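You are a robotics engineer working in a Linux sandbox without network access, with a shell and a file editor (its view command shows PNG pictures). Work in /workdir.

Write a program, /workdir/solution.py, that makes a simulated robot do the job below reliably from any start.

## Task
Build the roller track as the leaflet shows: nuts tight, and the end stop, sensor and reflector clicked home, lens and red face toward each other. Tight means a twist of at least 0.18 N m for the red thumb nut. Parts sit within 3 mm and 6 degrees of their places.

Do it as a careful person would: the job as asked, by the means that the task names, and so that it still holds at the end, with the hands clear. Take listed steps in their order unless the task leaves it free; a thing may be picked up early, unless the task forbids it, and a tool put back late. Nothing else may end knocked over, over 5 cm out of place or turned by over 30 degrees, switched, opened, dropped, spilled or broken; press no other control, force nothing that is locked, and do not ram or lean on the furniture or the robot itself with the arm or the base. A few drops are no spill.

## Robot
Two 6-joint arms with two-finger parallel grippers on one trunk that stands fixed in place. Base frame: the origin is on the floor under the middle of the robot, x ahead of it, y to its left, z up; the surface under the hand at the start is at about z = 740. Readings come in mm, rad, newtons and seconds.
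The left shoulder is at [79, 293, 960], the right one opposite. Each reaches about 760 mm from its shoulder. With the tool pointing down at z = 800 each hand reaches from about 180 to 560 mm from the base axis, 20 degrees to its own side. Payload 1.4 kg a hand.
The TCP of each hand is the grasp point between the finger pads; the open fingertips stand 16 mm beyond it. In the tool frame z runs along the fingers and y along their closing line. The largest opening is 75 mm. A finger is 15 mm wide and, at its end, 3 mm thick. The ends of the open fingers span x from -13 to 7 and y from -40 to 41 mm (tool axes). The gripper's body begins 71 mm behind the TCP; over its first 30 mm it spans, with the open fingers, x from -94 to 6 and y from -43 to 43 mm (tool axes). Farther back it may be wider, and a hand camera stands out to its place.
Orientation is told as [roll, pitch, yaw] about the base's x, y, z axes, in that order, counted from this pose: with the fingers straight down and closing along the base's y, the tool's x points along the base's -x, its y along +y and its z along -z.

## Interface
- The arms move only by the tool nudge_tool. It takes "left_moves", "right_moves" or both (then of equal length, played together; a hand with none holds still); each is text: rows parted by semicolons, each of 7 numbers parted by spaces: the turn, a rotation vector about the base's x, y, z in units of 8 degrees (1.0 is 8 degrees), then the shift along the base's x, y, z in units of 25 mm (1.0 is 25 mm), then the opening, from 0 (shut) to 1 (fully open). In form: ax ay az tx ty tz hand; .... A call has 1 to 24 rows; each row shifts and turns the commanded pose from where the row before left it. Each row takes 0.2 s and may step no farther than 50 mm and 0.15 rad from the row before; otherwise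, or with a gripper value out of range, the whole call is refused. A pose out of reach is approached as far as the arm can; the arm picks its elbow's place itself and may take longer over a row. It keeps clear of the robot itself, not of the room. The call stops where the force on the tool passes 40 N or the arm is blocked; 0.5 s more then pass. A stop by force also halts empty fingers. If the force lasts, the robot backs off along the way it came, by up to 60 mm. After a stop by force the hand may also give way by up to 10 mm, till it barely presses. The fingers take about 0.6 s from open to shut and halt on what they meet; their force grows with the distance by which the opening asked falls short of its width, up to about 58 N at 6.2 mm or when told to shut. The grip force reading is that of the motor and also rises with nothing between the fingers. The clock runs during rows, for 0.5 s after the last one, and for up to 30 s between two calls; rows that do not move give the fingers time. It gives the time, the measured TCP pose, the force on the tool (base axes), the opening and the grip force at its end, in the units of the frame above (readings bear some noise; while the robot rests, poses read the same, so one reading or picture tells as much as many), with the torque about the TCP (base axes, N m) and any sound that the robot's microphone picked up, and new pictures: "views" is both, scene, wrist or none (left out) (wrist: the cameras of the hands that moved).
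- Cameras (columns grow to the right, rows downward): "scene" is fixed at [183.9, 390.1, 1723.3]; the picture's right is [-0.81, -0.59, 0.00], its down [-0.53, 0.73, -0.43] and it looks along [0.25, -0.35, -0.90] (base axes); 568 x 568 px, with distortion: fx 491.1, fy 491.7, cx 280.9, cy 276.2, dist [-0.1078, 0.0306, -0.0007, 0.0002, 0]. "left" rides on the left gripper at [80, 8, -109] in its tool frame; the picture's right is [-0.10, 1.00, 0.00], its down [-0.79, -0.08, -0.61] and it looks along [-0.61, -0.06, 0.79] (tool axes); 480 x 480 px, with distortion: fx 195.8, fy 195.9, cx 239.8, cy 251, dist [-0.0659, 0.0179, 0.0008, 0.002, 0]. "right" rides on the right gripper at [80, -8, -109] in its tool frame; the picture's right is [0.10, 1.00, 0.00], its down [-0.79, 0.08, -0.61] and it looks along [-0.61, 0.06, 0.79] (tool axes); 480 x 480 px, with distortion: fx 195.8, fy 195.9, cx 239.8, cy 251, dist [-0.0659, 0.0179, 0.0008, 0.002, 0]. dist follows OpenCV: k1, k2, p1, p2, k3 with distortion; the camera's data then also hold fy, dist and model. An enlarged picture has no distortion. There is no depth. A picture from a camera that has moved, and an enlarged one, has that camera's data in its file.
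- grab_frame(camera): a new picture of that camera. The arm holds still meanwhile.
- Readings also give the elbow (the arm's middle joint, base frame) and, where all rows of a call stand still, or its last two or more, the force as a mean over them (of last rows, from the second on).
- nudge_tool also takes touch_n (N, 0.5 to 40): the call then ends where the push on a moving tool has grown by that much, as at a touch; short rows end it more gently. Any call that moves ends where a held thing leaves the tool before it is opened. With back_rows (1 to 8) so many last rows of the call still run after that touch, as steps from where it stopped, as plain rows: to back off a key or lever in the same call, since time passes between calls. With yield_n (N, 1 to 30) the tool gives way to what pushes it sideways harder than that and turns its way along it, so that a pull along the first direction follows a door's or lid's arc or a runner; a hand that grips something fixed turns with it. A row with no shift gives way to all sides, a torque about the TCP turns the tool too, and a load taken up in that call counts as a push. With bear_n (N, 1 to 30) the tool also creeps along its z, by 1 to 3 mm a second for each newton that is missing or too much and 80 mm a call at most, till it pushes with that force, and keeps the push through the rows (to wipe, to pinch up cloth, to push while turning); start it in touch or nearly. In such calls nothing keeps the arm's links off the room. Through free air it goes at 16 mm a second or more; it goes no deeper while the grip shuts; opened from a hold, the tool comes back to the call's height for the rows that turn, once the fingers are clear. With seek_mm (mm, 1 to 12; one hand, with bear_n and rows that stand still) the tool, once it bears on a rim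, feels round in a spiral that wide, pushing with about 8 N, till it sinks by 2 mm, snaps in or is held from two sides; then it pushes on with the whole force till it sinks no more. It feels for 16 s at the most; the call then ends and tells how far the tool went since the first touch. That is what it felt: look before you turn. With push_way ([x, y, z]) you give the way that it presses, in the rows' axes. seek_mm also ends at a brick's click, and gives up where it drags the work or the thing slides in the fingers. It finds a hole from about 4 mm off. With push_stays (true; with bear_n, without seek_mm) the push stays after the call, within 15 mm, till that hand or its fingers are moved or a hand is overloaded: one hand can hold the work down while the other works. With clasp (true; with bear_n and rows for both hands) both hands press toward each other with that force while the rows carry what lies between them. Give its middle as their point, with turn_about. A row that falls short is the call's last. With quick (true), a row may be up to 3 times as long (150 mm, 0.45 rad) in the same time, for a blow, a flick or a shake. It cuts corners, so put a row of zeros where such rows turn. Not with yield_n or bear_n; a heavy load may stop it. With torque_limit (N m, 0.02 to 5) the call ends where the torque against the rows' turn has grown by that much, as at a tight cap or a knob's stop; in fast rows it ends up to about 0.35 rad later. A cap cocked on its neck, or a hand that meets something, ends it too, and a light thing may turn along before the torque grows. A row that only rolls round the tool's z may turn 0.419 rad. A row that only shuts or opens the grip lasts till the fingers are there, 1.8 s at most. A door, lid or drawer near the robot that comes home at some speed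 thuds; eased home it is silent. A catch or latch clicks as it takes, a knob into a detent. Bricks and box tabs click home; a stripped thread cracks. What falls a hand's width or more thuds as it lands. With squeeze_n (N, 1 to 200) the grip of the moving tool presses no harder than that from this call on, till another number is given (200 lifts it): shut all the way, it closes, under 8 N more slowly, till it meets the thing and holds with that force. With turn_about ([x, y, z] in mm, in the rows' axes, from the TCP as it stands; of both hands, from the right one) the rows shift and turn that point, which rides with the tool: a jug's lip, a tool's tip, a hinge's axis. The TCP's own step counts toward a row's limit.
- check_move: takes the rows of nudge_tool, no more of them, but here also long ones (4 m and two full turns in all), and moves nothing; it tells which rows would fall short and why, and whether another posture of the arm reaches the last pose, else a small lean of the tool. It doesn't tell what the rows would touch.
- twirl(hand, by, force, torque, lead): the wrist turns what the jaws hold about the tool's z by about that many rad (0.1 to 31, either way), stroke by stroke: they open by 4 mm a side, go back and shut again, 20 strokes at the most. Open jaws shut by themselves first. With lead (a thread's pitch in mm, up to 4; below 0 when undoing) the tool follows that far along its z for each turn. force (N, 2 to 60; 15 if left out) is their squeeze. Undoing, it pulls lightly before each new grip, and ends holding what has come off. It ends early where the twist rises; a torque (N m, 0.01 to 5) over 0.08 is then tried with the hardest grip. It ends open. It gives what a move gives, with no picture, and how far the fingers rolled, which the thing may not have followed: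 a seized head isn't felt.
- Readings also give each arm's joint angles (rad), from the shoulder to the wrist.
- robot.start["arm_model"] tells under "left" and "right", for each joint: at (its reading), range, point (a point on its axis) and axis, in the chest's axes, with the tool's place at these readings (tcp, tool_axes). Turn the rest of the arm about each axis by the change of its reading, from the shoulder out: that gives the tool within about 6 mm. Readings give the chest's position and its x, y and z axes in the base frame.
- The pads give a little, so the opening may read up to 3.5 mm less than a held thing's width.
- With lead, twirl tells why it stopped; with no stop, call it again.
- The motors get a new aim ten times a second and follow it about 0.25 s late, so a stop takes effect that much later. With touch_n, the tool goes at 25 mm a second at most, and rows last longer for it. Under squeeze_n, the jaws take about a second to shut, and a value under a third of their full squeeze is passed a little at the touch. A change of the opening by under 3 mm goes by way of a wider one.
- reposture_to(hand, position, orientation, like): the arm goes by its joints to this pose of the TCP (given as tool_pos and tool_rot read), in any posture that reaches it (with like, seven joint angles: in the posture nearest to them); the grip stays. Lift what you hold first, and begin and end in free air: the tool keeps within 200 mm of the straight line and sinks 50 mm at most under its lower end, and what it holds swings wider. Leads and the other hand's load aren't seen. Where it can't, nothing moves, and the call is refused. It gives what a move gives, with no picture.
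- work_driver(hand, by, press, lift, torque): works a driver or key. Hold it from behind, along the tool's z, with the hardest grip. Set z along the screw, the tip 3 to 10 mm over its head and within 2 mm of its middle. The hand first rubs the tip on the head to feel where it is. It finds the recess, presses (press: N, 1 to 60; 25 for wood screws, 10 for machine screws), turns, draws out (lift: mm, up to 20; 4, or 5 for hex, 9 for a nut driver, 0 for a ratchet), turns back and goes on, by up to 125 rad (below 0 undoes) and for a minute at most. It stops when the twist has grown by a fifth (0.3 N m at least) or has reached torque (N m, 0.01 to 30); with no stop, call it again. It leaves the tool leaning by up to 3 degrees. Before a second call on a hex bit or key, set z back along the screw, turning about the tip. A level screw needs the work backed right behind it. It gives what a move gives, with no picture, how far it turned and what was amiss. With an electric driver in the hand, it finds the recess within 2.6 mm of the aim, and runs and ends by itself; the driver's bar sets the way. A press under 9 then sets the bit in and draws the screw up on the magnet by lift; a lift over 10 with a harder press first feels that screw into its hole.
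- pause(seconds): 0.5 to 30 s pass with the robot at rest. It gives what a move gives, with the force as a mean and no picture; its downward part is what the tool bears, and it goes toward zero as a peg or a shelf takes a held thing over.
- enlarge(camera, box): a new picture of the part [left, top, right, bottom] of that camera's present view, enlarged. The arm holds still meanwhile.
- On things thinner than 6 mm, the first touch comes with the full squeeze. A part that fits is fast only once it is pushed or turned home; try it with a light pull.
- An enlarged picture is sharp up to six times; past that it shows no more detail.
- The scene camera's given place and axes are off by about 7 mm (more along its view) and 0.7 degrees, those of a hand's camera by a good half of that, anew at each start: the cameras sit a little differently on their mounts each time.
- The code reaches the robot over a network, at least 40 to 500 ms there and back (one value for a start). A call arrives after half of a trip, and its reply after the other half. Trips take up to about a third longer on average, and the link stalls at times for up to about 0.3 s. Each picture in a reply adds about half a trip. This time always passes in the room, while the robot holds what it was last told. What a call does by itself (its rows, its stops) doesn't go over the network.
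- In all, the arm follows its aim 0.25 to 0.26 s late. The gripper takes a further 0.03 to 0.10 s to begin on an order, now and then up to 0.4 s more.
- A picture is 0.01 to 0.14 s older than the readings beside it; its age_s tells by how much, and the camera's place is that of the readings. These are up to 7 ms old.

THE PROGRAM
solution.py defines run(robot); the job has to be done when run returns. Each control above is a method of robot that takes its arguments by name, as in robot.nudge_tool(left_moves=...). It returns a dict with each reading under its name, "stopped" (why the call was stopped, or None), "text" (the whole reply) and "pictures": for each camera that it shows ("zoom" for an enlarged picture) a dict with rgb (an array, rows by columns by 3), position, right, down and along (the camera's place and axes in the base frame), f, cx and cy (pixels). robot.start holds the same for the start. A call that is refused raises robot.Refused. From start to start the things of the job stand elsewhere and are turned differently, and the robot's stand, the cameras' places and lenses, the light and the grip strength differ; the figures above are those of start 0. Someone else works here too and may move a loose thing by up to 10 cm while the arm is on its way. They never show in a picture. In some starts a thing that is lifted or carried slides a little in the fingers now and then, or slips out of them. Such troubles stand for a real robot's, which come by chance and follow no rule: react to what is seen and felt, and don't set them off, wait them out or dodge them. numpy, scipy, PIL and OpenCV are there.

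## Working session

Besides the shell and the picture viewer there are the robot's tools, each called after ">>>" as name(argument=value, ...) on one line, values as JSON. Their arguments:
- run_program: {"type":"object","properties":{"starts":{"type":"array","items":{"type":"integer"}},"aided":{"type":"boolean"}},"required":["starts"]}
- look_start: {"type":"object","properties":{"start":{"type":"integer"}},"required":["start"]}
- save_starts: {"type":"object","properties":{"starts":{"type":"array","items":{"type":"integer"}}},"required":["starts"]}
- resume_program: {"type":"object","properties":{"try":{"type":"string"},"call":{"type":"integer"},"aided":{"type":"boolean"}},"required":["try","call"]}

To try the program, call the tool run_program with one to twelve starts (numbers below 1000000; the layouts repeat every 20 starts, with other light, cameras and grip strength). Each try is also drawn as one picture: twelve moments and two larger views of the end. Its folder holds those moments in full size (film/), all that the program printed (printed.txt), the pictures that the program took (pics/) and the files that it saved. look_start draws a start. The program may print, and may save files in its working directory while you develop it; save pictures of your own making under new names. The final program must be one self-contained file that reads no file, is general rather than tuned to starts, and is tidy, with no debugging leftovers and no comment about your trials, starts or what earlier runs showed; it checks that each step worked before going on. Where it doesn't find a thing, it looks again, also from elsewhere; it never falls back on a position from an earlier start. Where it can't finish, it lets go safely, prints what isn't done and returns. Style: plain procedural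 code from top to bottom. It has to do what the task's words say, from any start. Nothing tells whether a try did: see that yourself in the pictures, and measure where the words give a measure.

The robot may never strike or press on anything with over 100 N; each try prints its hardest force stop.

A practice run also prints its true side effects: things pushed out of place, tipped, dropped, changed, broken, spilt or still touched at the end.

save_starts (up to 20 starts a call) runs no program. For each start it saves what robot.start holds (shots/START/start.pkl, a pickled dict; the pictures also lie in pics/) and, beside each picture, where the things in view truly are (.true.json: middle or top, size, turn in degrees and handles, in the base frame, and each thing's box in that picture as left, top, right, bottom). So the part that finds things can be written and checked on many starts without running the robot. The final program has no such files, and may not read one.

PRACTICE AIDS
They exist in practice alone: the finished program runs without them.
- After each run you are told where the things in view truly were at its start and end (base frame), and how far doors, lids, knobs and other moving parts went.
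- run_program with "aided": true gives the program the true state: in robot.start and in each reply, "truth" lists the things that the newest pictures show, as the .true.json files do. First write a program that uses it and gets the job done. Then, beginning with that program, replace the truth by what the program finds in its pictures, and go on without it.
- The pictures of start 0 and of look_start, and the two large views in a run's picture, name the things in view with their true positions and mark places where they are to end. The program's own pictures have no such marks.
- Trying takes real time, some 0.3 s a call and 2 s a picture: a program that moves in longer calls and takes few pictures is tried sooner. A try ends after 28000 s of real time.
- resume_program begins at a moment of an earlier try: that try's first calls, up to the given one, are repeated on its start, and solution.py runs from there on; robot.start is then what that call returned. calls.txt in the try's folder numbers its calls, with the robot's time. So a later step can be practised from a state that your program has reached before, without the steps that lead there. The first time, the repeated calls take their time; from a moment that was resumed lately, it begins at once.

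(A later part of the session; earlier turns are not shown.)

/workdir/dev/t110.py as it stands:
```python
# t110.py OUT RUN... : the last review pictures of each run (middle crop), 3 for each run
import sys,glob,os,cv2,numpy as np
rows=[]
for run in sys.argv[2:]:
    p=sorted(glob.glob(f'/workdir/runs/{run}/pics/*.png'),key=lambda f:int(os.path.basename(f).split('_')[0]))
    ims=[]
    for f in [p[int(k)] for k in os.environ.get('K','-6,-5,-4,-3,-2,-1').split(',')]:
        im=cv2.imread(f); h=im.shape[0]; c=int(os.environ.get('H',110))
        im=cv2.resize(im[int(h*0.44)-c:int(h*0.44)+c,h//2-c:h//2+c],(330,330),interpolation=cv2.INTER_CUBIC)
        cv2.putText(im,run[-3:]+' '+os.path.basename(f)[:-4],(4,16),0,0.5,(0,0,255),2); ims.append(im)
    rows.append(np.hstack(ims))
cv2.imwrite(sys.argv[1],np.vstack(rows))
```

>>> run_program(starts=[148,149,150,151,152,153,154,155,156,157,158,159])

```text
start 148: the program ran to its end; ended at 1839 s after 1174 calls; force stops 0; side effects: none; picture: runs/045_start148/film.png
truly, at the start (base frame, mm): notched rail middle [541.0, 359.0, 757.0], turned -93.0 degrees; guide strip middle [609.0, -408.0, 746.0], turned -88.0 degrees; notched rail middle [735.0, 349.0, 757.0], turned 178.0 degrees; guide strip middle [686.0, -141.0, 746.0], turned -84.0 degrees; steel roller middle [404.0, 365.0, 760.0], turned -98.0 degrees; steel roller middle [413.0, 436.0, 760.0], turned -98.0 degrees; steel roller middle [385.0, 223.0, 760.0], turned -98.0 degrees; steel roller middle [399.0, 329.0, 760.0], turned -98.0 degrees; orange roller middle [389.0, 258.0, 760.0], turned -98.0 degrees; steel roller middle [394.0, 294.0, 760.0], turned -98.0 degrees; orange roller middle [408.0, 401.0, 760.0], turned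 -98.0 degrees; red thumb nut middle [511.0, -389.0, 747.0], turned -126.0 degrees; red thumb nut middle [377.0, 58.0, 747.0], turned 151.0 degrees; red thumb nut middle [368.0, -98.0, 747.0], turned 100.0 degrees; red thumb nut middle [365.0, -496.0, 747.0], turned 139.0 degrees; end stop middle [409.0, -418.0, 776.0], turned -91.0 degrees
truly, at the end (base frame, mm): notched rail middle [520.0, -31.0, 769.0], turned 90.0 degrees; guide strip middle [396.0, -32.0, 792.0], turned 90.0 degrees; notched rail middle [395.0, -30.0, 769.0], turned 90.0 degrees; guide strip middle [520.0, -31.0, 792.0], turned -90.0 degrees; steel roller middle [456.0, 34.0, 779.0], turned -90.0 degrees; steel roller middle [457.0, 66.0, 779.0], turned -90.0 degrees; steel roller middle [456.0, -94.0, 779.0], turned -90.0 degrees; steel roller middle [457.0, 2.0, 779.0], turned -90.0 degrees; orange roller middle [455.0, -126.0, 779.0], turned -90.0 degrees; steel roller middle [456.0, -30.0, 779.0], turned -90.0 degrees; orange roller middle [456.0, -62.0, 779.0], turned -90.0 degrees; red thumb nut middle [396.0, -156.0, 805.0], turned -81.0 degrees; red thumb nut middle [520.0, 94.0, 805.0], turned 119.0 degrees; red thumb nut middle [396.0, 94.0, 805.0], turned 104.0 degrees; red thumb nut middle [520.0, -156.0, 805.0], turned -27.0 degrees; end stop middle [458.0, -187.0, 782.0], turned -90.0 degrees
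A step has to be repeated, as the arm did not get there: out of reach, approached as far as the arm can: row 1.
The nut 3 is tight at 0.82 N m.
The nut 1 is tight at 0.64 N m.
The nut 2 is tight at 0.56 N m.
The nut 4 is tight at 0.53 N m.

start 149: the program ran to its end; ended at 2152 s after 1216 calls; force stops 0; side effects: none; picture: runs/045_start149/film.png
truly, at the start (base frame, mm): notched rail middle [746.0, 301.0, 757.0], turned -92.0 degrees; guide strip middle [622.0, -354.0, 746.0], turned -86.0 degrees; notched rail middle [602.0, 415.0, 757.0], turned -80.0 degrees; guide strip middle [712.0, -356.0, 746.0], turned 101.0 degrees; steel roller middle [467.0, 378.0, 760.0], turned -95.0 degrees; steel roller middle [473.0, 450.0, 760.0], turned -95.0 degrees; steel roller middle [455.0, 235.0, 760.0], turned -95.0 degrees; steel roller middle [464.0, 342.0, 760.0], turned -95.0 degrees; orange roller middle [458.0, 270.0, 760.0], turned -95.0 degrees; steel roller middle [461.0, 307.0, 760.0], turned -95.0 degrees; orange roller middle [470.0, 414.0, 760.0], turned -95.0 degrees; red thumb nut middle [412.0, -71.0, 747.0], turned 125.0 degrees; red thumb nut middle [378.0, -316.0, 747.0], turned 44.0 degrees; red thumb nut middle [449.0, -417.0, 747.0], turned 18.0 degrees; red thumb nut middle [553.0, -415.0, 747.0], turned 6.0 degrees; end stop middle [538.0, -338.0, 776.0], turned -67.0 degrees
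truly, at the end (base frame, mm): notched rail middle [390.0, 22.0, 769.0], turned -90.0 degrees; guide strip middle [514.0, 21.0, 792.0], turned 90.0 degrees; notched rail middle [514.0, 21.0, 769.0], turned 90.0 degrees; guide strip middle [390.0, 20.0, 792.0], turned -90.0 degrees; steel roller middle [452.0, 86.0, 779.0], turned -90.0 degrees; steel roller middle [451.0, 118.0, 779.0], turned -90.0 degrees; steel roller middle [450.0, -42.0, 779.0], turned -91.0 degrees; steel roller middle [450.0, 54.0, 779.0], turned -90.0 degrees; orange roller middle [452.0, -74.0, 779.0], turned -90.0 degrees; steel roller middle [451.0, 21.0, 779.0], turned -90.0 degrees; orange roller middle [452.0, -10.0, 779.0], turned -90.0 degrees; red thumb nut middle [391.0, 146.0, 805.0], turned 55.0 degrees; red thumb nut middle [515.0, 145.0, 805.0], turned -128.0 degrees; red thumb nut middle [514.0, -105.0, 805.0], turned -14.0 degrees; red thumb nut middle [390.0, -104.0, 805.0], turned -156.0 degrees; end stop middle [451.0, -135.0, 782.0], turned -90.0 degrees
A step has to be repeated, as the strip 2 had moved.
The nut 1 is tight at 0.46 N m.
The nut 4 is tight at 0.72 N m.
The nut 2 is tight at 0.81 N m.
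The nut 3 is tight at 0.77 N m.

start 150: the program ran to its end; ended at 2359 s after 1278 calls; force stops 0; side effects: none; picture: runs/045_start150/film.png
truly, at the start (base frame, mm): notched rail middle [592.0, 359.0, 757.0], turned -93.0 degrees; guide strip middle [581.0, -312.0, 746.0], turned -90.0 degrees; notched rail middle [664.0, 361.0, 757.0], turned -95.0 degrees; guide strip middle [634.0, -351.0, 746.0], turned -92.0 degrees; steel roller middle [457.0, 390.0, 760.0], turned -102.0 degrees; steel roller middle [472.0, 461.0, 760.0], turned -102.0 degrees; steel roller middle [427.0, 250.0, 760.0], turned -102.0 degrees; steel roller middle [449.0, 355.0, 760.0], turned -102.0 degrees; orange roller middle [434.0, 285.0, 760.0], turned -102.0 degrees; steel roller middle [442.0, 321.0, 760.0], turned -102.0 degrees; orange roller middle [464.0, 426.0, 760.0], turned -102.0 degrees; red thumb nut middle [730.0, -208.0, 747.0], turned -151.0 degrees; red thumb nut middle [794.0, -309.0, 747.0], turned -132.0 degrees; red thumb nut middle [404.0, -429.0, 747.0], turned -107.0 degrees; red thumb nut middle [515.0, -432.0, 747.0], turned -171.0 degrees; end stop middle [514.0, -338.0, 776.0], turned -71.0 degrees
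truly, at the end (base frame, mm): notched rail middle [505.0, 19.0, 769.0], turned 90.0 degrees; guide strip middle [506.0, 18.0, 792.0], turned 90.0 degrees; notched rail middle [381.0, 20.0, 769.0], turned 90.0 degrees; guide strip middle [381.0, 19.0, 792.0], turned 90.0 degrees; steel roller middle [444.0, 84.0, 779.0], turned -90.0 degrees; steel roller middle [444.0, 116.0, 779.0], turned -90.0 degrees; steel roller middle [441.0, -44.0, 779.0], turned -90.0 degrees; steel roller middle [442.0, 52.0, 779.0], turned -90.0 degrees; orange roller middle [443.0, -76.0, 779.0], turned -90.0 degrees; steel roller middle [441.0, 20.0, 779.0], turned -90.0 degrees; orange roller middle [442.0, -12.0, 779.0], turned -91.0 degrees; red thumb nut middle [383.0, 144.0, 805.0], turned -66.0 degrees; red thumb nut middle [381.0, -106.0, 805.0], turned -132.0 degrees; red thumb nut middle [507.0, 143.0, 805.0], turned 144.0 degrees; red thumb nut middle [505.0, -107.0, 805.0], turned -18.0 degrees; end stop middle [443.0, -137.0, 782.0], turned -90.0 degrees
The nut 1 is tight at 0.53 N m.
The nut 3 is tight at 0.81 N m.
The nut 2 is tight at 0.69 N m.
The nut 4 is tight at 0.71 N m.

start 151: the program ran to its end; ended at 1971 s after 1230 calls; force stops 0; side effects: none; picture: runs/045_start151/film.png
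truly, at the start (base frame, mm): notched rail middle [637.0, 365.0, 757.0], turned 94.0 degrees; guide strip middle [635.0, -325.0, 746.0], turned -89.0 degrees; notched rail middle [796.0, 428.0, 757.0], turned -111.0 degrees; guide strip middle [680.0, -319.0, 746.0], turned 91.0 degrees; steel roller middle [467.0, 399.0, 760.0], turned -77.0 degrees; steel roller middle [450.0, 469.0, 760.0], turned -77.0 degrees; steel roller middle [500.0, 260.0, 760.0], turned -77.0 degrees; steel roller middle [475.0, 364.0, 760.0], turned -77.0 degrees; orange roller middle [492.0, 294.0, 760.0], turned -77.0 degrees; steel roller middle [484.0, 330.0, 760.0], turned -77.0 degrees; orange roller middle [459.0, 434.0, 760.0], turned -77.0 degrees; red thumb nut middle [580.0, -370.0, 747.0], turned 58.0 degrees; red thumb nut middle [534.0, -257.0, 747.0], turned -153.0 degrees; red thumb nut middle [382.0, -220.0, 747.0], turned 134.0 degrees; red thumb nut middle [459.0, -405.0, 747.0], turned 120.0 degrees; end stop middle [455.0, -340.0, 776.0], turned -89.0 degrees
truly, at the end (base frame, mm): notched rail middle [504.0, 22.0, 769.0], turned 90.0 degrees; guide strip middle [505.0, 22.0, 792.0], turned -90.0 degrees; notched rail middle [380.0, 22.0, 769.0], turned -90.0 degrees; guide strip middle [381.0, 21.0, 792.0], turned -90.0 degrees; steel roller middle [445.0, 86.0, 779.0], turned -90.0 degrees; steel roller middle [445.0, 119.0, 779.0], turned -90.0 degrees; steel roller middle [443.0, -41.0, 779.0], turned -90.0 degrees; steel roller middle [444.0, 54.0, 779.0], turned -90.0 degrees; orange roller middle [444.0, -74.0, 779.0], turned -90.0 degrees; steel roller middle [444.0, 23.0, 779.0], turned -90.0 degrees; orange roller middle [444.0, -9.0, 779.0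], turned -90.0 degrees; red thumb nut middle [380.0, -104.0, 805.0], turned -118.0 degrees; red thumb nut middle [504.0, -104.0, 805.0], turned 174.0 degrees; red thumb nut middle [505.0, 146.0, 805.0], turned 122.0 degrees; red thumb nut middle [381.0, 146.0, 805.0], turned 157.0 degrees; end stop middle [442.0, -135.0, 782.0], turned -91.0 degrees
A step has to be repeated, as the strip 2 had moved.
The nut 4 is tight at 0.71 N m.
The nut 3 is tight at 0.48 N m.
The nut 1 is tight at 0.49 N m.
The nut 2 is tight at 0.61 N m.

start 152: the program ran to its end; ended at 1827 s after 1144 calls; force stops 0; side effects: none; picture: runs/045_start152/film.png
truly, at the start (base frame, mm): notched rail middle [695.0, 317.0, 757.0], turned -84.0 degrees; guide strip middle [686.0, -400.0, 746.0], turned -96.0 degrees; notched rail middle [567.0, 362.0, 757.0], turned -67.0 degrees; guide strip middle [532.0, -354.0, 746.0], turned 90.0 degrees; steel roller middle [409.0, 347.0, 760.0], turned -86.0 degrees; steel roller middle [404.0, 419.0, 760.0], turned -86.0 degrees; steel roller middle [418.0, 204.0, 760.0], turned -86.0 degrees; steel roller middle [411.0, 311.0, 760.0], turned -86.0 degrees; orange roller middle [416.0, 240.0, 760.0], turned -86.0 degrees; steel roller middle [414.0, 276.0, 760.0], turned -86.0 degrees; orange roller middle [406.0, 383.0, 760.0], turned -86.0 degrees; red thumb nut middle [609.0, -364.0, 747.0], turned -118.0 degrees; red thumb nut middle [348.0, -204.0, 747.0], turned 105.0 degrees; red thumb nut middle [335.0, -493.0, 747.0], turned 119.0 degrees; red thumb nut middle [343.0, -371.0, 747.0], turned 56.0 degrees; end stop middle [437.0, -405.0, 776.0], turned -92.0 degrees
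truly, at the end (base frame, mm): notched rail middle [389.0, -29.0, 769.0], turned -89.0 degrees; guide strip middle [389.0, -31.0, 792.0], turned 91.0 degrees; notched rail middle [514.0, -27.0, 769.0], turned -89.0 degrees; guide strip middle [515.0, -28.0, 792.0], turned -89.0 degrees; steel roller middle [448.0, 37.0, 779.0], turned -89.0 degrees; steel roller middle [451.0, 68.0, 779.0], turned -89.0 degrees; steel roller middle [450.0, -92.0, 779.0], turned -89.0 degrees; steel roller middle [449.0, 5.0, 779.0], turned -89.0 degrees; orange roller middle [451.0, -123.0, 779.0], turned -89.0 degrees; steel roller middle [450.0, -27.0, 779.0], turned -89.0 degrees; orange roller middle [452.0, -59.0, 779.0], turned -89.0 degrees; red thumb nut middle [392.0, -155.0, 805.0], turned 171.0 degrees; red thumb nut middle [512.0, 97.0, 805.0], turned -67.0 degrees; red thumb nut middle [516.0, -153.0, 805.0], turned 135.0 degrees; red thumb nut middle [388.0, 95.0, 805.0], turned -9.0 degrees; end stop middle [455.0, -185.0, 782.0], turned -89.0 degrees
The nut 1 is tight at 0.74 N m.
The nut 4 is tight at 0.64 N m.
The nut 2 is tight at 0.62 N m.
The nut 3 is tight at 0.47 N m.

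start 153: the program ran to its end; ended at 1802 s after 1101 calls; force stops 0; side effects: none; picture: runs/045_start153/film.png
truly, at the start (base frame, mm): notched rail middle [618.0, 384.0, 757.0], turned -90.0 degrees; guide strip middle [589.0, -340.0, 746.0], turned -94.0 degrees; notched rail middle [722.0, 426.0, 757.0], turned 111.0 degrees; guide strip middle [687.0, -327.0, 746.0], turned 74.0 degrees; steel roller middle [453.0, 423.0, 760.0], turned -86.0 degrees; steel roller middle [447.0, 494.0, 760.0], turned -86.0 degrees; steel roller middle [464.0, 280.0, 760.0], turned -86.0 degrees; steel roller middle [455.0, 387.0, 760.0], turned -86.0 degrees; orange roller middle [461.0, 315.0, 760.0], turned -86.0 degrees; steel roller middle [458.0, 352.0, 760.0], turned -86.0 degrees; orange roller middle [450.0, 458.0, 760.0], turned -86.0 degrees; red thumb nut middle [519.0, -198.0, 747.0], turned 84.0 degrees; red thumb nut middle [518.0, -466.0, 747.0], turned -155.0 degrees; red thumb nut middle [539.0, -323.0, 747.0], turned 17.0 degrees; red thumb nut middle [353.0, -88.0, 747.0], turned -74.0 degrees; end stop middle [431.0, -372.0, 776.0], turned -89.0 degrees
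truly, at the end (base frame, mm): notched rail middle [514.0, 20.0, 769.0], turned 90.0 degrees; guide strip middle [514.0, 18.0, 792.0], turned 90.0 degrees; notched rail middle [390.0, 20.0, 769.0], turned -90.0 degrees; guide strip middle [391.0, 19.0, 792.0], turned 90.0 degrees; steel roller middle [453.0, 83.0, 779.0], turned -90.0 degrees; steel roller middle [454.0, 116.0, 779.0], turned -90.0 degrees; steel roller middle [452.0, -45.0, 779.0], turned -90.0 degrees; steel roller middle [451.0, 52.0, 779.0], turned -90.0 degrees; orange roller middle [452.0, -76.0, 779.0], turned -90.0 degrees; steel roller middle [451.0, 20.0, 779.0], turned -90.0 degrees; orange roller middle [452.0, -12.0, 779.0], turned -90.0 degrees; red thumb nut middle [391.0, 144.0, 805.0], turned 140.0 degrees; red thumb nut middle [391.0, -106.0, 805.0], turned -155.0 degrees; red thumb nut middle [515.0, -106.0, 805.0], turned -170.0 degrees; red thumb nut middle [515.0, 144.0, 805.0], turned 27.0 degrees; end stop middle [453.0, -137.0, 782.0], turned -90.0 degrees
The nut 2 is tight at 0.64 N m.
The nut 1 is tight at 0.59 N m.
The nut 3 is tight at 0.65 N m.
The nut 4 is tight at 0.69 N m.

start 154: the program ran to its end; ended at 2278 s after 1291 calls; force stops 0; side effects: none; picture: runs/045_start154/film.png
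truly, at the start (base frame, mm): notched rail middle [584.0, 423.0, 757.0], turned -87.0 degrees; guide strip middle [617.0, -273.0, 746.0], turned -93.0 degrees; notched rail middle [685.0, 432.0, 757.0], turned -87.0 degrees; guide strip middle [742.0, -335.0, 746.0], turned 107.0 degrees; steel roller middle [403.0, 436.0, 760.0], turned -73.0 degrees; steel roller middle [382.0, 504.0, 760.0], turned -73.0 degrees; steel roller middle [445.0, 299.0, 760.0], turned -73.0 degrees; steel roller middle [414.0, 401.0, 760.0], turned -73.0 degrees; orange roller middle [435.0, 332.0, 760.0], turned -73.0 degrees; steel roller middle [424.0, 368.0, 760.0], turned -73.0 degrees; orange roller middle [392.0, 470.0, 760.0], turned -73.0 degrees; red thumb nut middle [348.0, 135.0, 747.0], turned -95.0 degrees; red thumb nut middle [541.0, -416.0, 747.0], turned 9.0 degrees; red thumb nut middle [364.0, -143.0, 747.0], turned 30.0 degrees; red thumb nut middle [553.0, -168.0, 747.0], turned 144.0 degrees; end stop middle [439.0, -308.0, 776.0], turned -94.0 degrees
truly, at the end (base frame, mm): notched rail middle [492.0, 70.0, 769.0], turned 91.0 degrees; guide strip middle [491.0, 68.0, 792.0], turned -89.0 degrees; notched rail middle [367.0, 68.0, 769.0], turned 91.0 degrees; guide strip middle [368.0, 66.0, 792.0], turned -89.0 degrees; steel roller middle [427.0, 132.0, 779.0], turned -89.0 degrees; steel roller middle [427.0, 165.0, 779.0], turned -89.0 degrees; steel roller middle [430.0, 6.0, 779.0], turned -89.0 degrees; steel roller middle [429.0, 101.0, 779.0], turned -89.0 degrees; orange roller middle [430.0, -27.0, 779.0], turned -89.0 degrees; steel roller middle [429.0, 69.0, 779.0], turned -89.0 degrees; orange roller middle [430.0, 38.0, 779.0], turned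 -89.0 degrees; red thumb nut middle [490.0, 194.0, 805.0], turned -159.0 degrees; red thumb nut middle [370.0, -58.0, 805.0], turned 146.0 degrees; red thumb nut middle [366.0, 192.0, 805.0], turned 92.0 degrees; red thumb nut middle [494.0, -56.0, 805.0], turned 80.0 degrees; end stop middle [433.0, -88.0, 782.0], turned -89.0 degrees
A step has to be repeated, as the nut 3 had moved.
A step has to be repeated, as the arm did not get there: stopped in row 8 (left hand): the held thing left the tool; the commanded pose is now the measured one.
A step has to be repeated, as the fingers missed the rail 2.
The nut 3 is tight at 0.61 N m.
The nut 1 is tight at 0.78 N m.
The nut 4 is tight at 0.61 N m.
The nut 2 is tight at 0.50 N m.

start 155: the program ran to its end; ended at 2017 s after 1147 calls; force stops 0; side effects: none; picture: runs/045_start155/film.png
truly, at the start (base frame, mm): notched rail middle [605.0, 261.0, 757.0], turned -93.0 degrees; guide strip middle [696.0, -251.0, 746.0], turned 78.0 degrees; notched rail middle [661.0, 302.0, 757.0], turned 89.0 degrees; guide strip middle [599.0, -422.0, 746.0], turned 77.0 degrees; steel roller middle [435.0, 313.0, 760.0], turned -83.0 degrees; steel roller middle [426.0, 384.0, 760.0], turned -83.0 degrees; steel roller middle [453.0, 171.0, 760.0], turned -83.0 degrees; steel roller middle [440.0, 277.0, 760.0], turned -83.0 degrees; orange roller middle [449.0, 205.0, 760.0], turned -83.0 degrees; steel roller middle [444.0, 242.0, 760.0], turned -83.0 degrees; orange roller middle [431.0, 348.0, 760.0], turned -83.0 degrees; red thumb nut middle [353.0, -82.0, 747.0], turned -156.0 degrees; red thumb nut middle [489.0, -463.0, 747.0], turned 1.0 degrees; red thumb nut middle [367.0, -519.0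, 747.0], turned -124.0 degrees; red thumb nut middle [462.0, -519.0, 747.0], turned -139.0 degrees; end stop middle [425.0, -455.0, 776.0], turned -90.0 degrees
truly, at the end (base frame, mm): notched rail middle [371.0, -79.0, 769.0], turned 90.0 degrees; guide strip middle [371.0, -80.0, 792.0], turned 90.0 degrees; notched rail middle [496.0, -79.0, 769.0], turned -90.0 degrees; guide strip middle [496.0, -81.0, 792.0], turned 89.0 degrees; steel roller middle [432.0, -14.0, 779.0], turned -90.0 degrees; steel roller middle [433.0, 17.0, 779.0], turned -90.0 degrees; steel roller middle [432.0, -142.0, 779.0], turned 90.0 degrees; steel roller middle [431.0, -46.0, 779.0], turned -90.0 degrees; orange roller middle [431.0, -175.0, 779.0], turned -90.0 degrees; steel roller middle [431.0, -78.0, 779.0], turned -90.0 degrees; orange roller middle [432.0, -110.0, 779.0], turned -90.0 degrees; red thumb nut middle [496.0, 45.0, 805.0], turned -61.0 degrees; red thumb nut middle [495.0, -205.0, 805.0], turned -137.0 degrees; red thumb nut middle [372.0, 46.0, 805.0], turned 132.0 degrees; red thumb nut middle [371.0, -204.0, 805.0], turned -150.0 degrees; end stop middle [432.0, -236.0, 782.0], turned -90.0 degrees
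A step has to be repeated, as the fingers missed the rail 2.
The nut 1 is tight at 0.62 N m.
The nut 3 is tight at 0.77 N m.
The nut 4 is tight at 0.59 N m.
The nut 2 is tight at 0.49 N m.

start 156: the program ran to its end; ended at 1986 s after 1213 calls; force stops 0; side effects: none; picture: runs/045_start156/film.png
truly, at the start (base frame, mm): notched rail middle [559.0, 417.0, 757.0], turned 91.0 degrees; guide strip middle [570.0, -260.0, 746.0], turned -87.0 degrees; notched rail middle [628.0, 419.0, 757.0], turned -84.0 degrees; guide strip middle [706.0, -351.0, 746.0], turned -104.0 degrees; steel roller middle [430.0, 441.0, 760.0], turned -93.0 degrees; steel roller middle [433.0, 513.0, 760.0], turned -93.0 degrees; steel roller middle [423.0, 298.0, 760.0], turned -93.0 degrees; steel roller middle [428.0, 405.0, 760.0], turned -93.0 degrees; orange roller middle [425.0, 333.0, 760.0], turned -93.0 degrees; steel roller middle [427.0, 370.0, 760.0], turned -93.0 degrees; orange roller middle [431.0, 477.0, 760.0], turned -93.0 degrees; red thumb nut middle [491.0, -410.0, 747.0], turned 111.0 degrees; red thumb nut middle [505.0, -202.0, 747.0], turned 148.0 degrees; red thumb nut middle [348.0, -296.0, 747.0], turned 111.0 degrees; red thumb nut middle [507.0, -271.0, 747.0], turned -119.0 degrees; end stop middle [425.0, -305.0, 776.0], turned -90.0 degrees
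truly, at the end (base frame, mm): notched rail middle [482.0, 73.0, 769.0], turned 91.0 degrees; guide strip middle [482.0, 72.0, 792.0], turned -89.0 degrees; notched rail middle [357.0, 72.0, 769.0], turned 91.0 degrees; guide strip middle [359.0, 72.0, 792.0], turned -89.0 degrees; steel roller middle [420.0, 137.0, 779.0], turned -89.0 degrees; steel roller middle [419.0, 168.0, 779.0], turned -90.0 degrees; steel roller middle [420.0, 8.0, 779.0], turned -89.0 degrees; steel roller middle [421.0, 104.0, 779.0], turned -90.0 degrees; orange roller middle [422.0, -23.0, 779.0], turned -89.0 degrees; steel roller middle [419.0, 72.0, 779.0], turned -90.0 degrees; orange roller middle [422.0, 40.0, 779.0], turned -90.0 degrees; red thumb nut middle [484.0, -52.0, 805.0], turned 102.0 degrees; red thumb nut middle [481.0, 198.0, 805.0], turned -56.0 degrees; red thumb nut middle [357.0, 196.0, 805.0], turned 26.0 degrees; red thumb nut middle [360.0, -54.0, 805.0], turned 143.0 degrees; end stop middle [422.0, -84.0, 782.0], turned -89.0 degrees
The nut 2 is tight at 0.76 N m.
The nut 4 is tight at 0.76 N m.
The nut 3 is tight at 0.74 N m.
The nut 1 is tight at 0.71 N m.

start 157: the program ran to its end; ended at 2279 s after 1249 calls; force stops 0; side effects: none; picture: runs/045_start157/film.png
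truly, at the start (base frame, mm): notched rail middle [699.0, 224.0, 757.0], turned 91.0 degrees; guide strip middle [602.0, -412.0, 746.0], turned -94.0 degrees; notched rail middle [638.0, 265.0, 757.0], turned -89.0 degrees; guide strip middle [694.0, -427.0, 746.0], turned 72.0 degrees; steel roller middle [496.0, 305.0, 760.0], turned -114.0 degrees; steel roller middle [526.0, 371.0, 760.0], turned -114.0 degrees; steel roller middle [437.0, 174.0, 760.0], turned -114.0 degrees; steel roller middle [481.0, 272.0, 760.0], turned -114.0 degrees; orange roller middle [452.0, 206.0, 760.0], turned -114.0 degrees; steel roller middle [467.0, 240.0, 760.0], turned -114.0 degrees; orange roller middle [511.0, 338.0, 760.0], turned -114.0 degrees; red thumb nut middle [677.0, -95.0, 747.0], turned 167.0 degrees; red thumb nut middle [343.0, -83.0, 747.0], turned 88.0 degrees; red thumb nut middle [685.0, -212.0, 747.0], turned -94.0 degrees; red thumb nut middle [401.0, -540.0, 747.0], turned -11.0 degrees; end stop middle [512.0, -456.0, 776.0], turned -70.0 degrees
truly, at the end (base frame, mm): notched rail middle [365.0, -79.0, 769.0], turned 90.0 degrees; guide strip middle [490.0, -79.0, 792.0], turned 90.0 degrees; notched rail middle [490.0, -78.0, 769.0], turned -89.0 degrees; guide strip middle [366.0, -80.0, 792.0], turned 90.0 degrees; steel roller middle [426.0, -14.0, 779.0], turned -90.0 degrees; steel roller middle [427.0, 18.0, 779.0], turned -90.0 degrees; steel roller middle [427.0, -142.0, 779.0], turned -90.0 degrees; steel roller middle [426.0, -47.0, 779.0], turned -90.0 degrees; orange roller middle [428.0, -175.0, 779.0], turned -90.0 degrees; steel roller middle [426.0, -78.0, 779.0], turned -90.0 degrees; orange roller middle [426.0, -111.0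, 779.0], turned -89.0 degrees; red thumb nut middle [365.0, 45.0, 805.0], turned 137.0 degrees; red thumb nut middle [489.0, 46.0, 805.0], turned -130.0 degrees; red thumb nut middle [367.0, -205.0, 805.0], turned -133.0 degrees; red thumb nut middle [491.0, -204.0, 805.0], turned -13.0 degrees; end stop middle [429.0, -236.0, 782.0], turned -90.0 degrees
The nut 1 is tight at 0.59 N m.
A step has to be repeated, as the nut 2 had moved.
The nut 4 is tight at 0.78 N m.
The nut 2 is tight at 0.49 N m.
The nut 3 is tight at 0.56 N m.

start 158: the program ran to its end; ended at 2267 s after 1168 calls; force stops 0; side effects: none; picture: runs/045_start158/film.png
truly, at the start (base frame, mm): notched rail middle [596.0, 385.0, 757.0], turned 96.0 degrees; guide strip middle [588.0, -319.0, 746.0], turned -86.0 degrees; notched rail middle [778.0, 452.0, 757.0], turned 128.0 degrees; guide strip middle [656.0, -322.0, 746.0], turned -89.0 degrees; steel roller middle [418.0, 399.0, 760.0], turned -69.0 degrees; steel roller middle [392.0, 466.0, 760.0], turned -69.0 degrees; steel roller middle [470.0, 265.0, 760.0], turned -69.0 degrees; steel roller middle [431.0, 365.0, 760.0], turned -69.0 degrees; orange roller middle [458.0, 298.0, 760.0], turned -69.0 degrees; steel roller middle [444.0, 333.0, 760.0], turned -69.0 degrees; orange roller middle [405.0, 433.0, 760.0], turned -69.0 degrees; red thumb nut middle [336.0, -358.0, 747.0], turned 83.0 degrees; red thumb nut middle [406.0, -473.0, 747.0], turned -48.0 degrees; red thumb nut middle [717.0, -410.0, 747.0], turned -131.0 degrees; red thumb nut middle [507.0, -446.0, 747.0], turned -27.0 degrees; end stop middle [421.0, -341.0, 776.0], turned -97.0 degrees
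truly, at the end (base frame, mm): notched rail middle [511.0, 18.0, 769.0], turned 88.0 degrees; guide strip middle [511.0, 16.0, 792.0], turned 88.0 degrees; notched rail middle [387.0, 21.0, 769.0], turned 88.0 degrees; guide strip middle [387.0, 19.0, 792.0], turned 88.0 degrees; steel roller middle [450.0, 83.0, 779.0], turned -92.0 degrees; steel roller middle [451.0, 115.0, 779.0], turned -92.0 degrees; steel roller middle [446.0, -44.0, 779.0], turned -92.0 degrees; steel roller middle [449.0, 52.0, 779.0], turned -92.0 degrees; orange roller middle [447.0, -76.0, 779.0], turned -92.0 degrees; steel roller middle [448.0, 20.0, 779.0], turned -92.0 degrees; orange roller middle [449.0, -12.0, 779.0], turned -92.0 degrees; red thumb nut middle [515.0, 142.0, 805.0], turned 99.0 degrees; red thumb nut middle [391.0, 145.0, 805.0], turned -60.0 degrees; red thumb nut middle [384.0, -105.0, 805.0], turned -159.0 degrees; red thumb nut middle [508.0, -108.0, 805.0], turned 161.0 degrees; end stop middle [445.0, -137.0, 782.0], turned -92.0 degrees
The nut 2 is tight at 0.57 N m.
The nut 1 is tight at 0.57 N m.
The nut 3 is tight at 0.66 N m.
The nut 4 is tight at 0.73 N m.

start 159: the program ran to its end; ended at 1934 s after 1125 calls; force stops 0; side effects: none; picture: runs/045_start159/film.png
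truly, at the start (base frame, mm): notched rail middle [576.0, 356.0, 757.0], turned -89.0 degrees; guide strip middle [345.0, -267.0, 746.0], turned 91.0 degrees; notched rail middle [641.0, 353.0, 757.0], turned -95.0 degrees; guide strip middle [513.0, -509.0, 746.0], turned 4.0 degrees; steel roller middle [441.0, 379.0, 760.0], turned -93.0 degrees; steel roller middle [444.0, 451.0, 760.0], turned -93.0 degrees; steel roller middle [434.0, 236.0, 760.0], turned -93.0 degrees; steel roller middle [439.0, 343.0, 760.0], turned -93.0 degrees; orange roller middle [435.0, 271.0, 760.0], turned -93.0 degrees; steel roller middle [437.0, 308.0, 760.0], turned -93.0 degrees; orange roller middle [443.0, 415.0, 760.0], turned -93.0 degrees; red thumb nut middle [332.0, -454.0, 747.0], turned 2.0 degrees; red thumb nut middle [645.0, -259.0, 747.0], turned 41.0 degrees; red thumb nut middle [692.0, -188.0, 747.0], turned -123.0 degrees; red thumb nut middle [591.0, -317.0, 747.0], turned 126.0 degrees; end stop middle [425.0, -387.0, 776.0], turned -97.0 degrees
truly, at the end (base frame, mm): notched rail middle [518.0, -27.0, 769.0], turned 90.0 degrees; guide strip middle [518.0, -28.0, 792.0], turned -90.0 degrees; notched rail middle [394.0, -27.0, 769.0], turned -90.0 degrees; guide strip middle [395.0, -28.0, 792.0], turned 90.0 degrees; steel roller middle [456.0, 37.0, 779.0], turned -90.0 degrees; steel roller middle [455.0, 68.0, 779.0], turned -90.0 degrees; steel roller middle [455.0, -91.0, 779.0], turned -90.0 degrees; steel roller middle [455.0, 5.0, 779.0], turned -90.0 degrees; orange roller middle [455.0, -123.0, 779.0], turned -90.0 degrees; steel roller middle [455.0, -27.0, 779.0], turned -90.0 degrees; orange roller middle [456.0, -59.0, 779.0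], turned -89.0 degrees; red thumb nut middle [519.0, 97.0, 805.0], turned -58.0 degrees; red thumb nut middle [519.0, -153.0, 805.0], turned 6.0 degrees; red thumb nut middle [395.0, -153.0, 805.0], turned -40.0 degrees; red thumb nut middle [395.0, 97.0, 805.0], turned -145.0 degrees; end stop middle [458.0, -184.0, 782.0], turned -90.0 degrees
The nut 1 is tight at 0.54 N m.
The nut 2 is tight at 0.89 N m.
The nut 3 is tight at 0.71 N m.
The nut 4 is tight at 0.66 N m.
```

```bash
cd /workdir; K=-6,-4,-2 H=130 python dev/t110.py tmp/m.png $(cd runs; ls -d 045_start*) && python - <<'E'
import cv2, numpy as np
im=cv2.imread('/workdir/tmp/m.png'); h=im.shape[0]//2
cv2.imwrite('/workdir/tmp/m.png',np.hstack([im[:h],im[h:]]))
E
```

```text
(no output)
```

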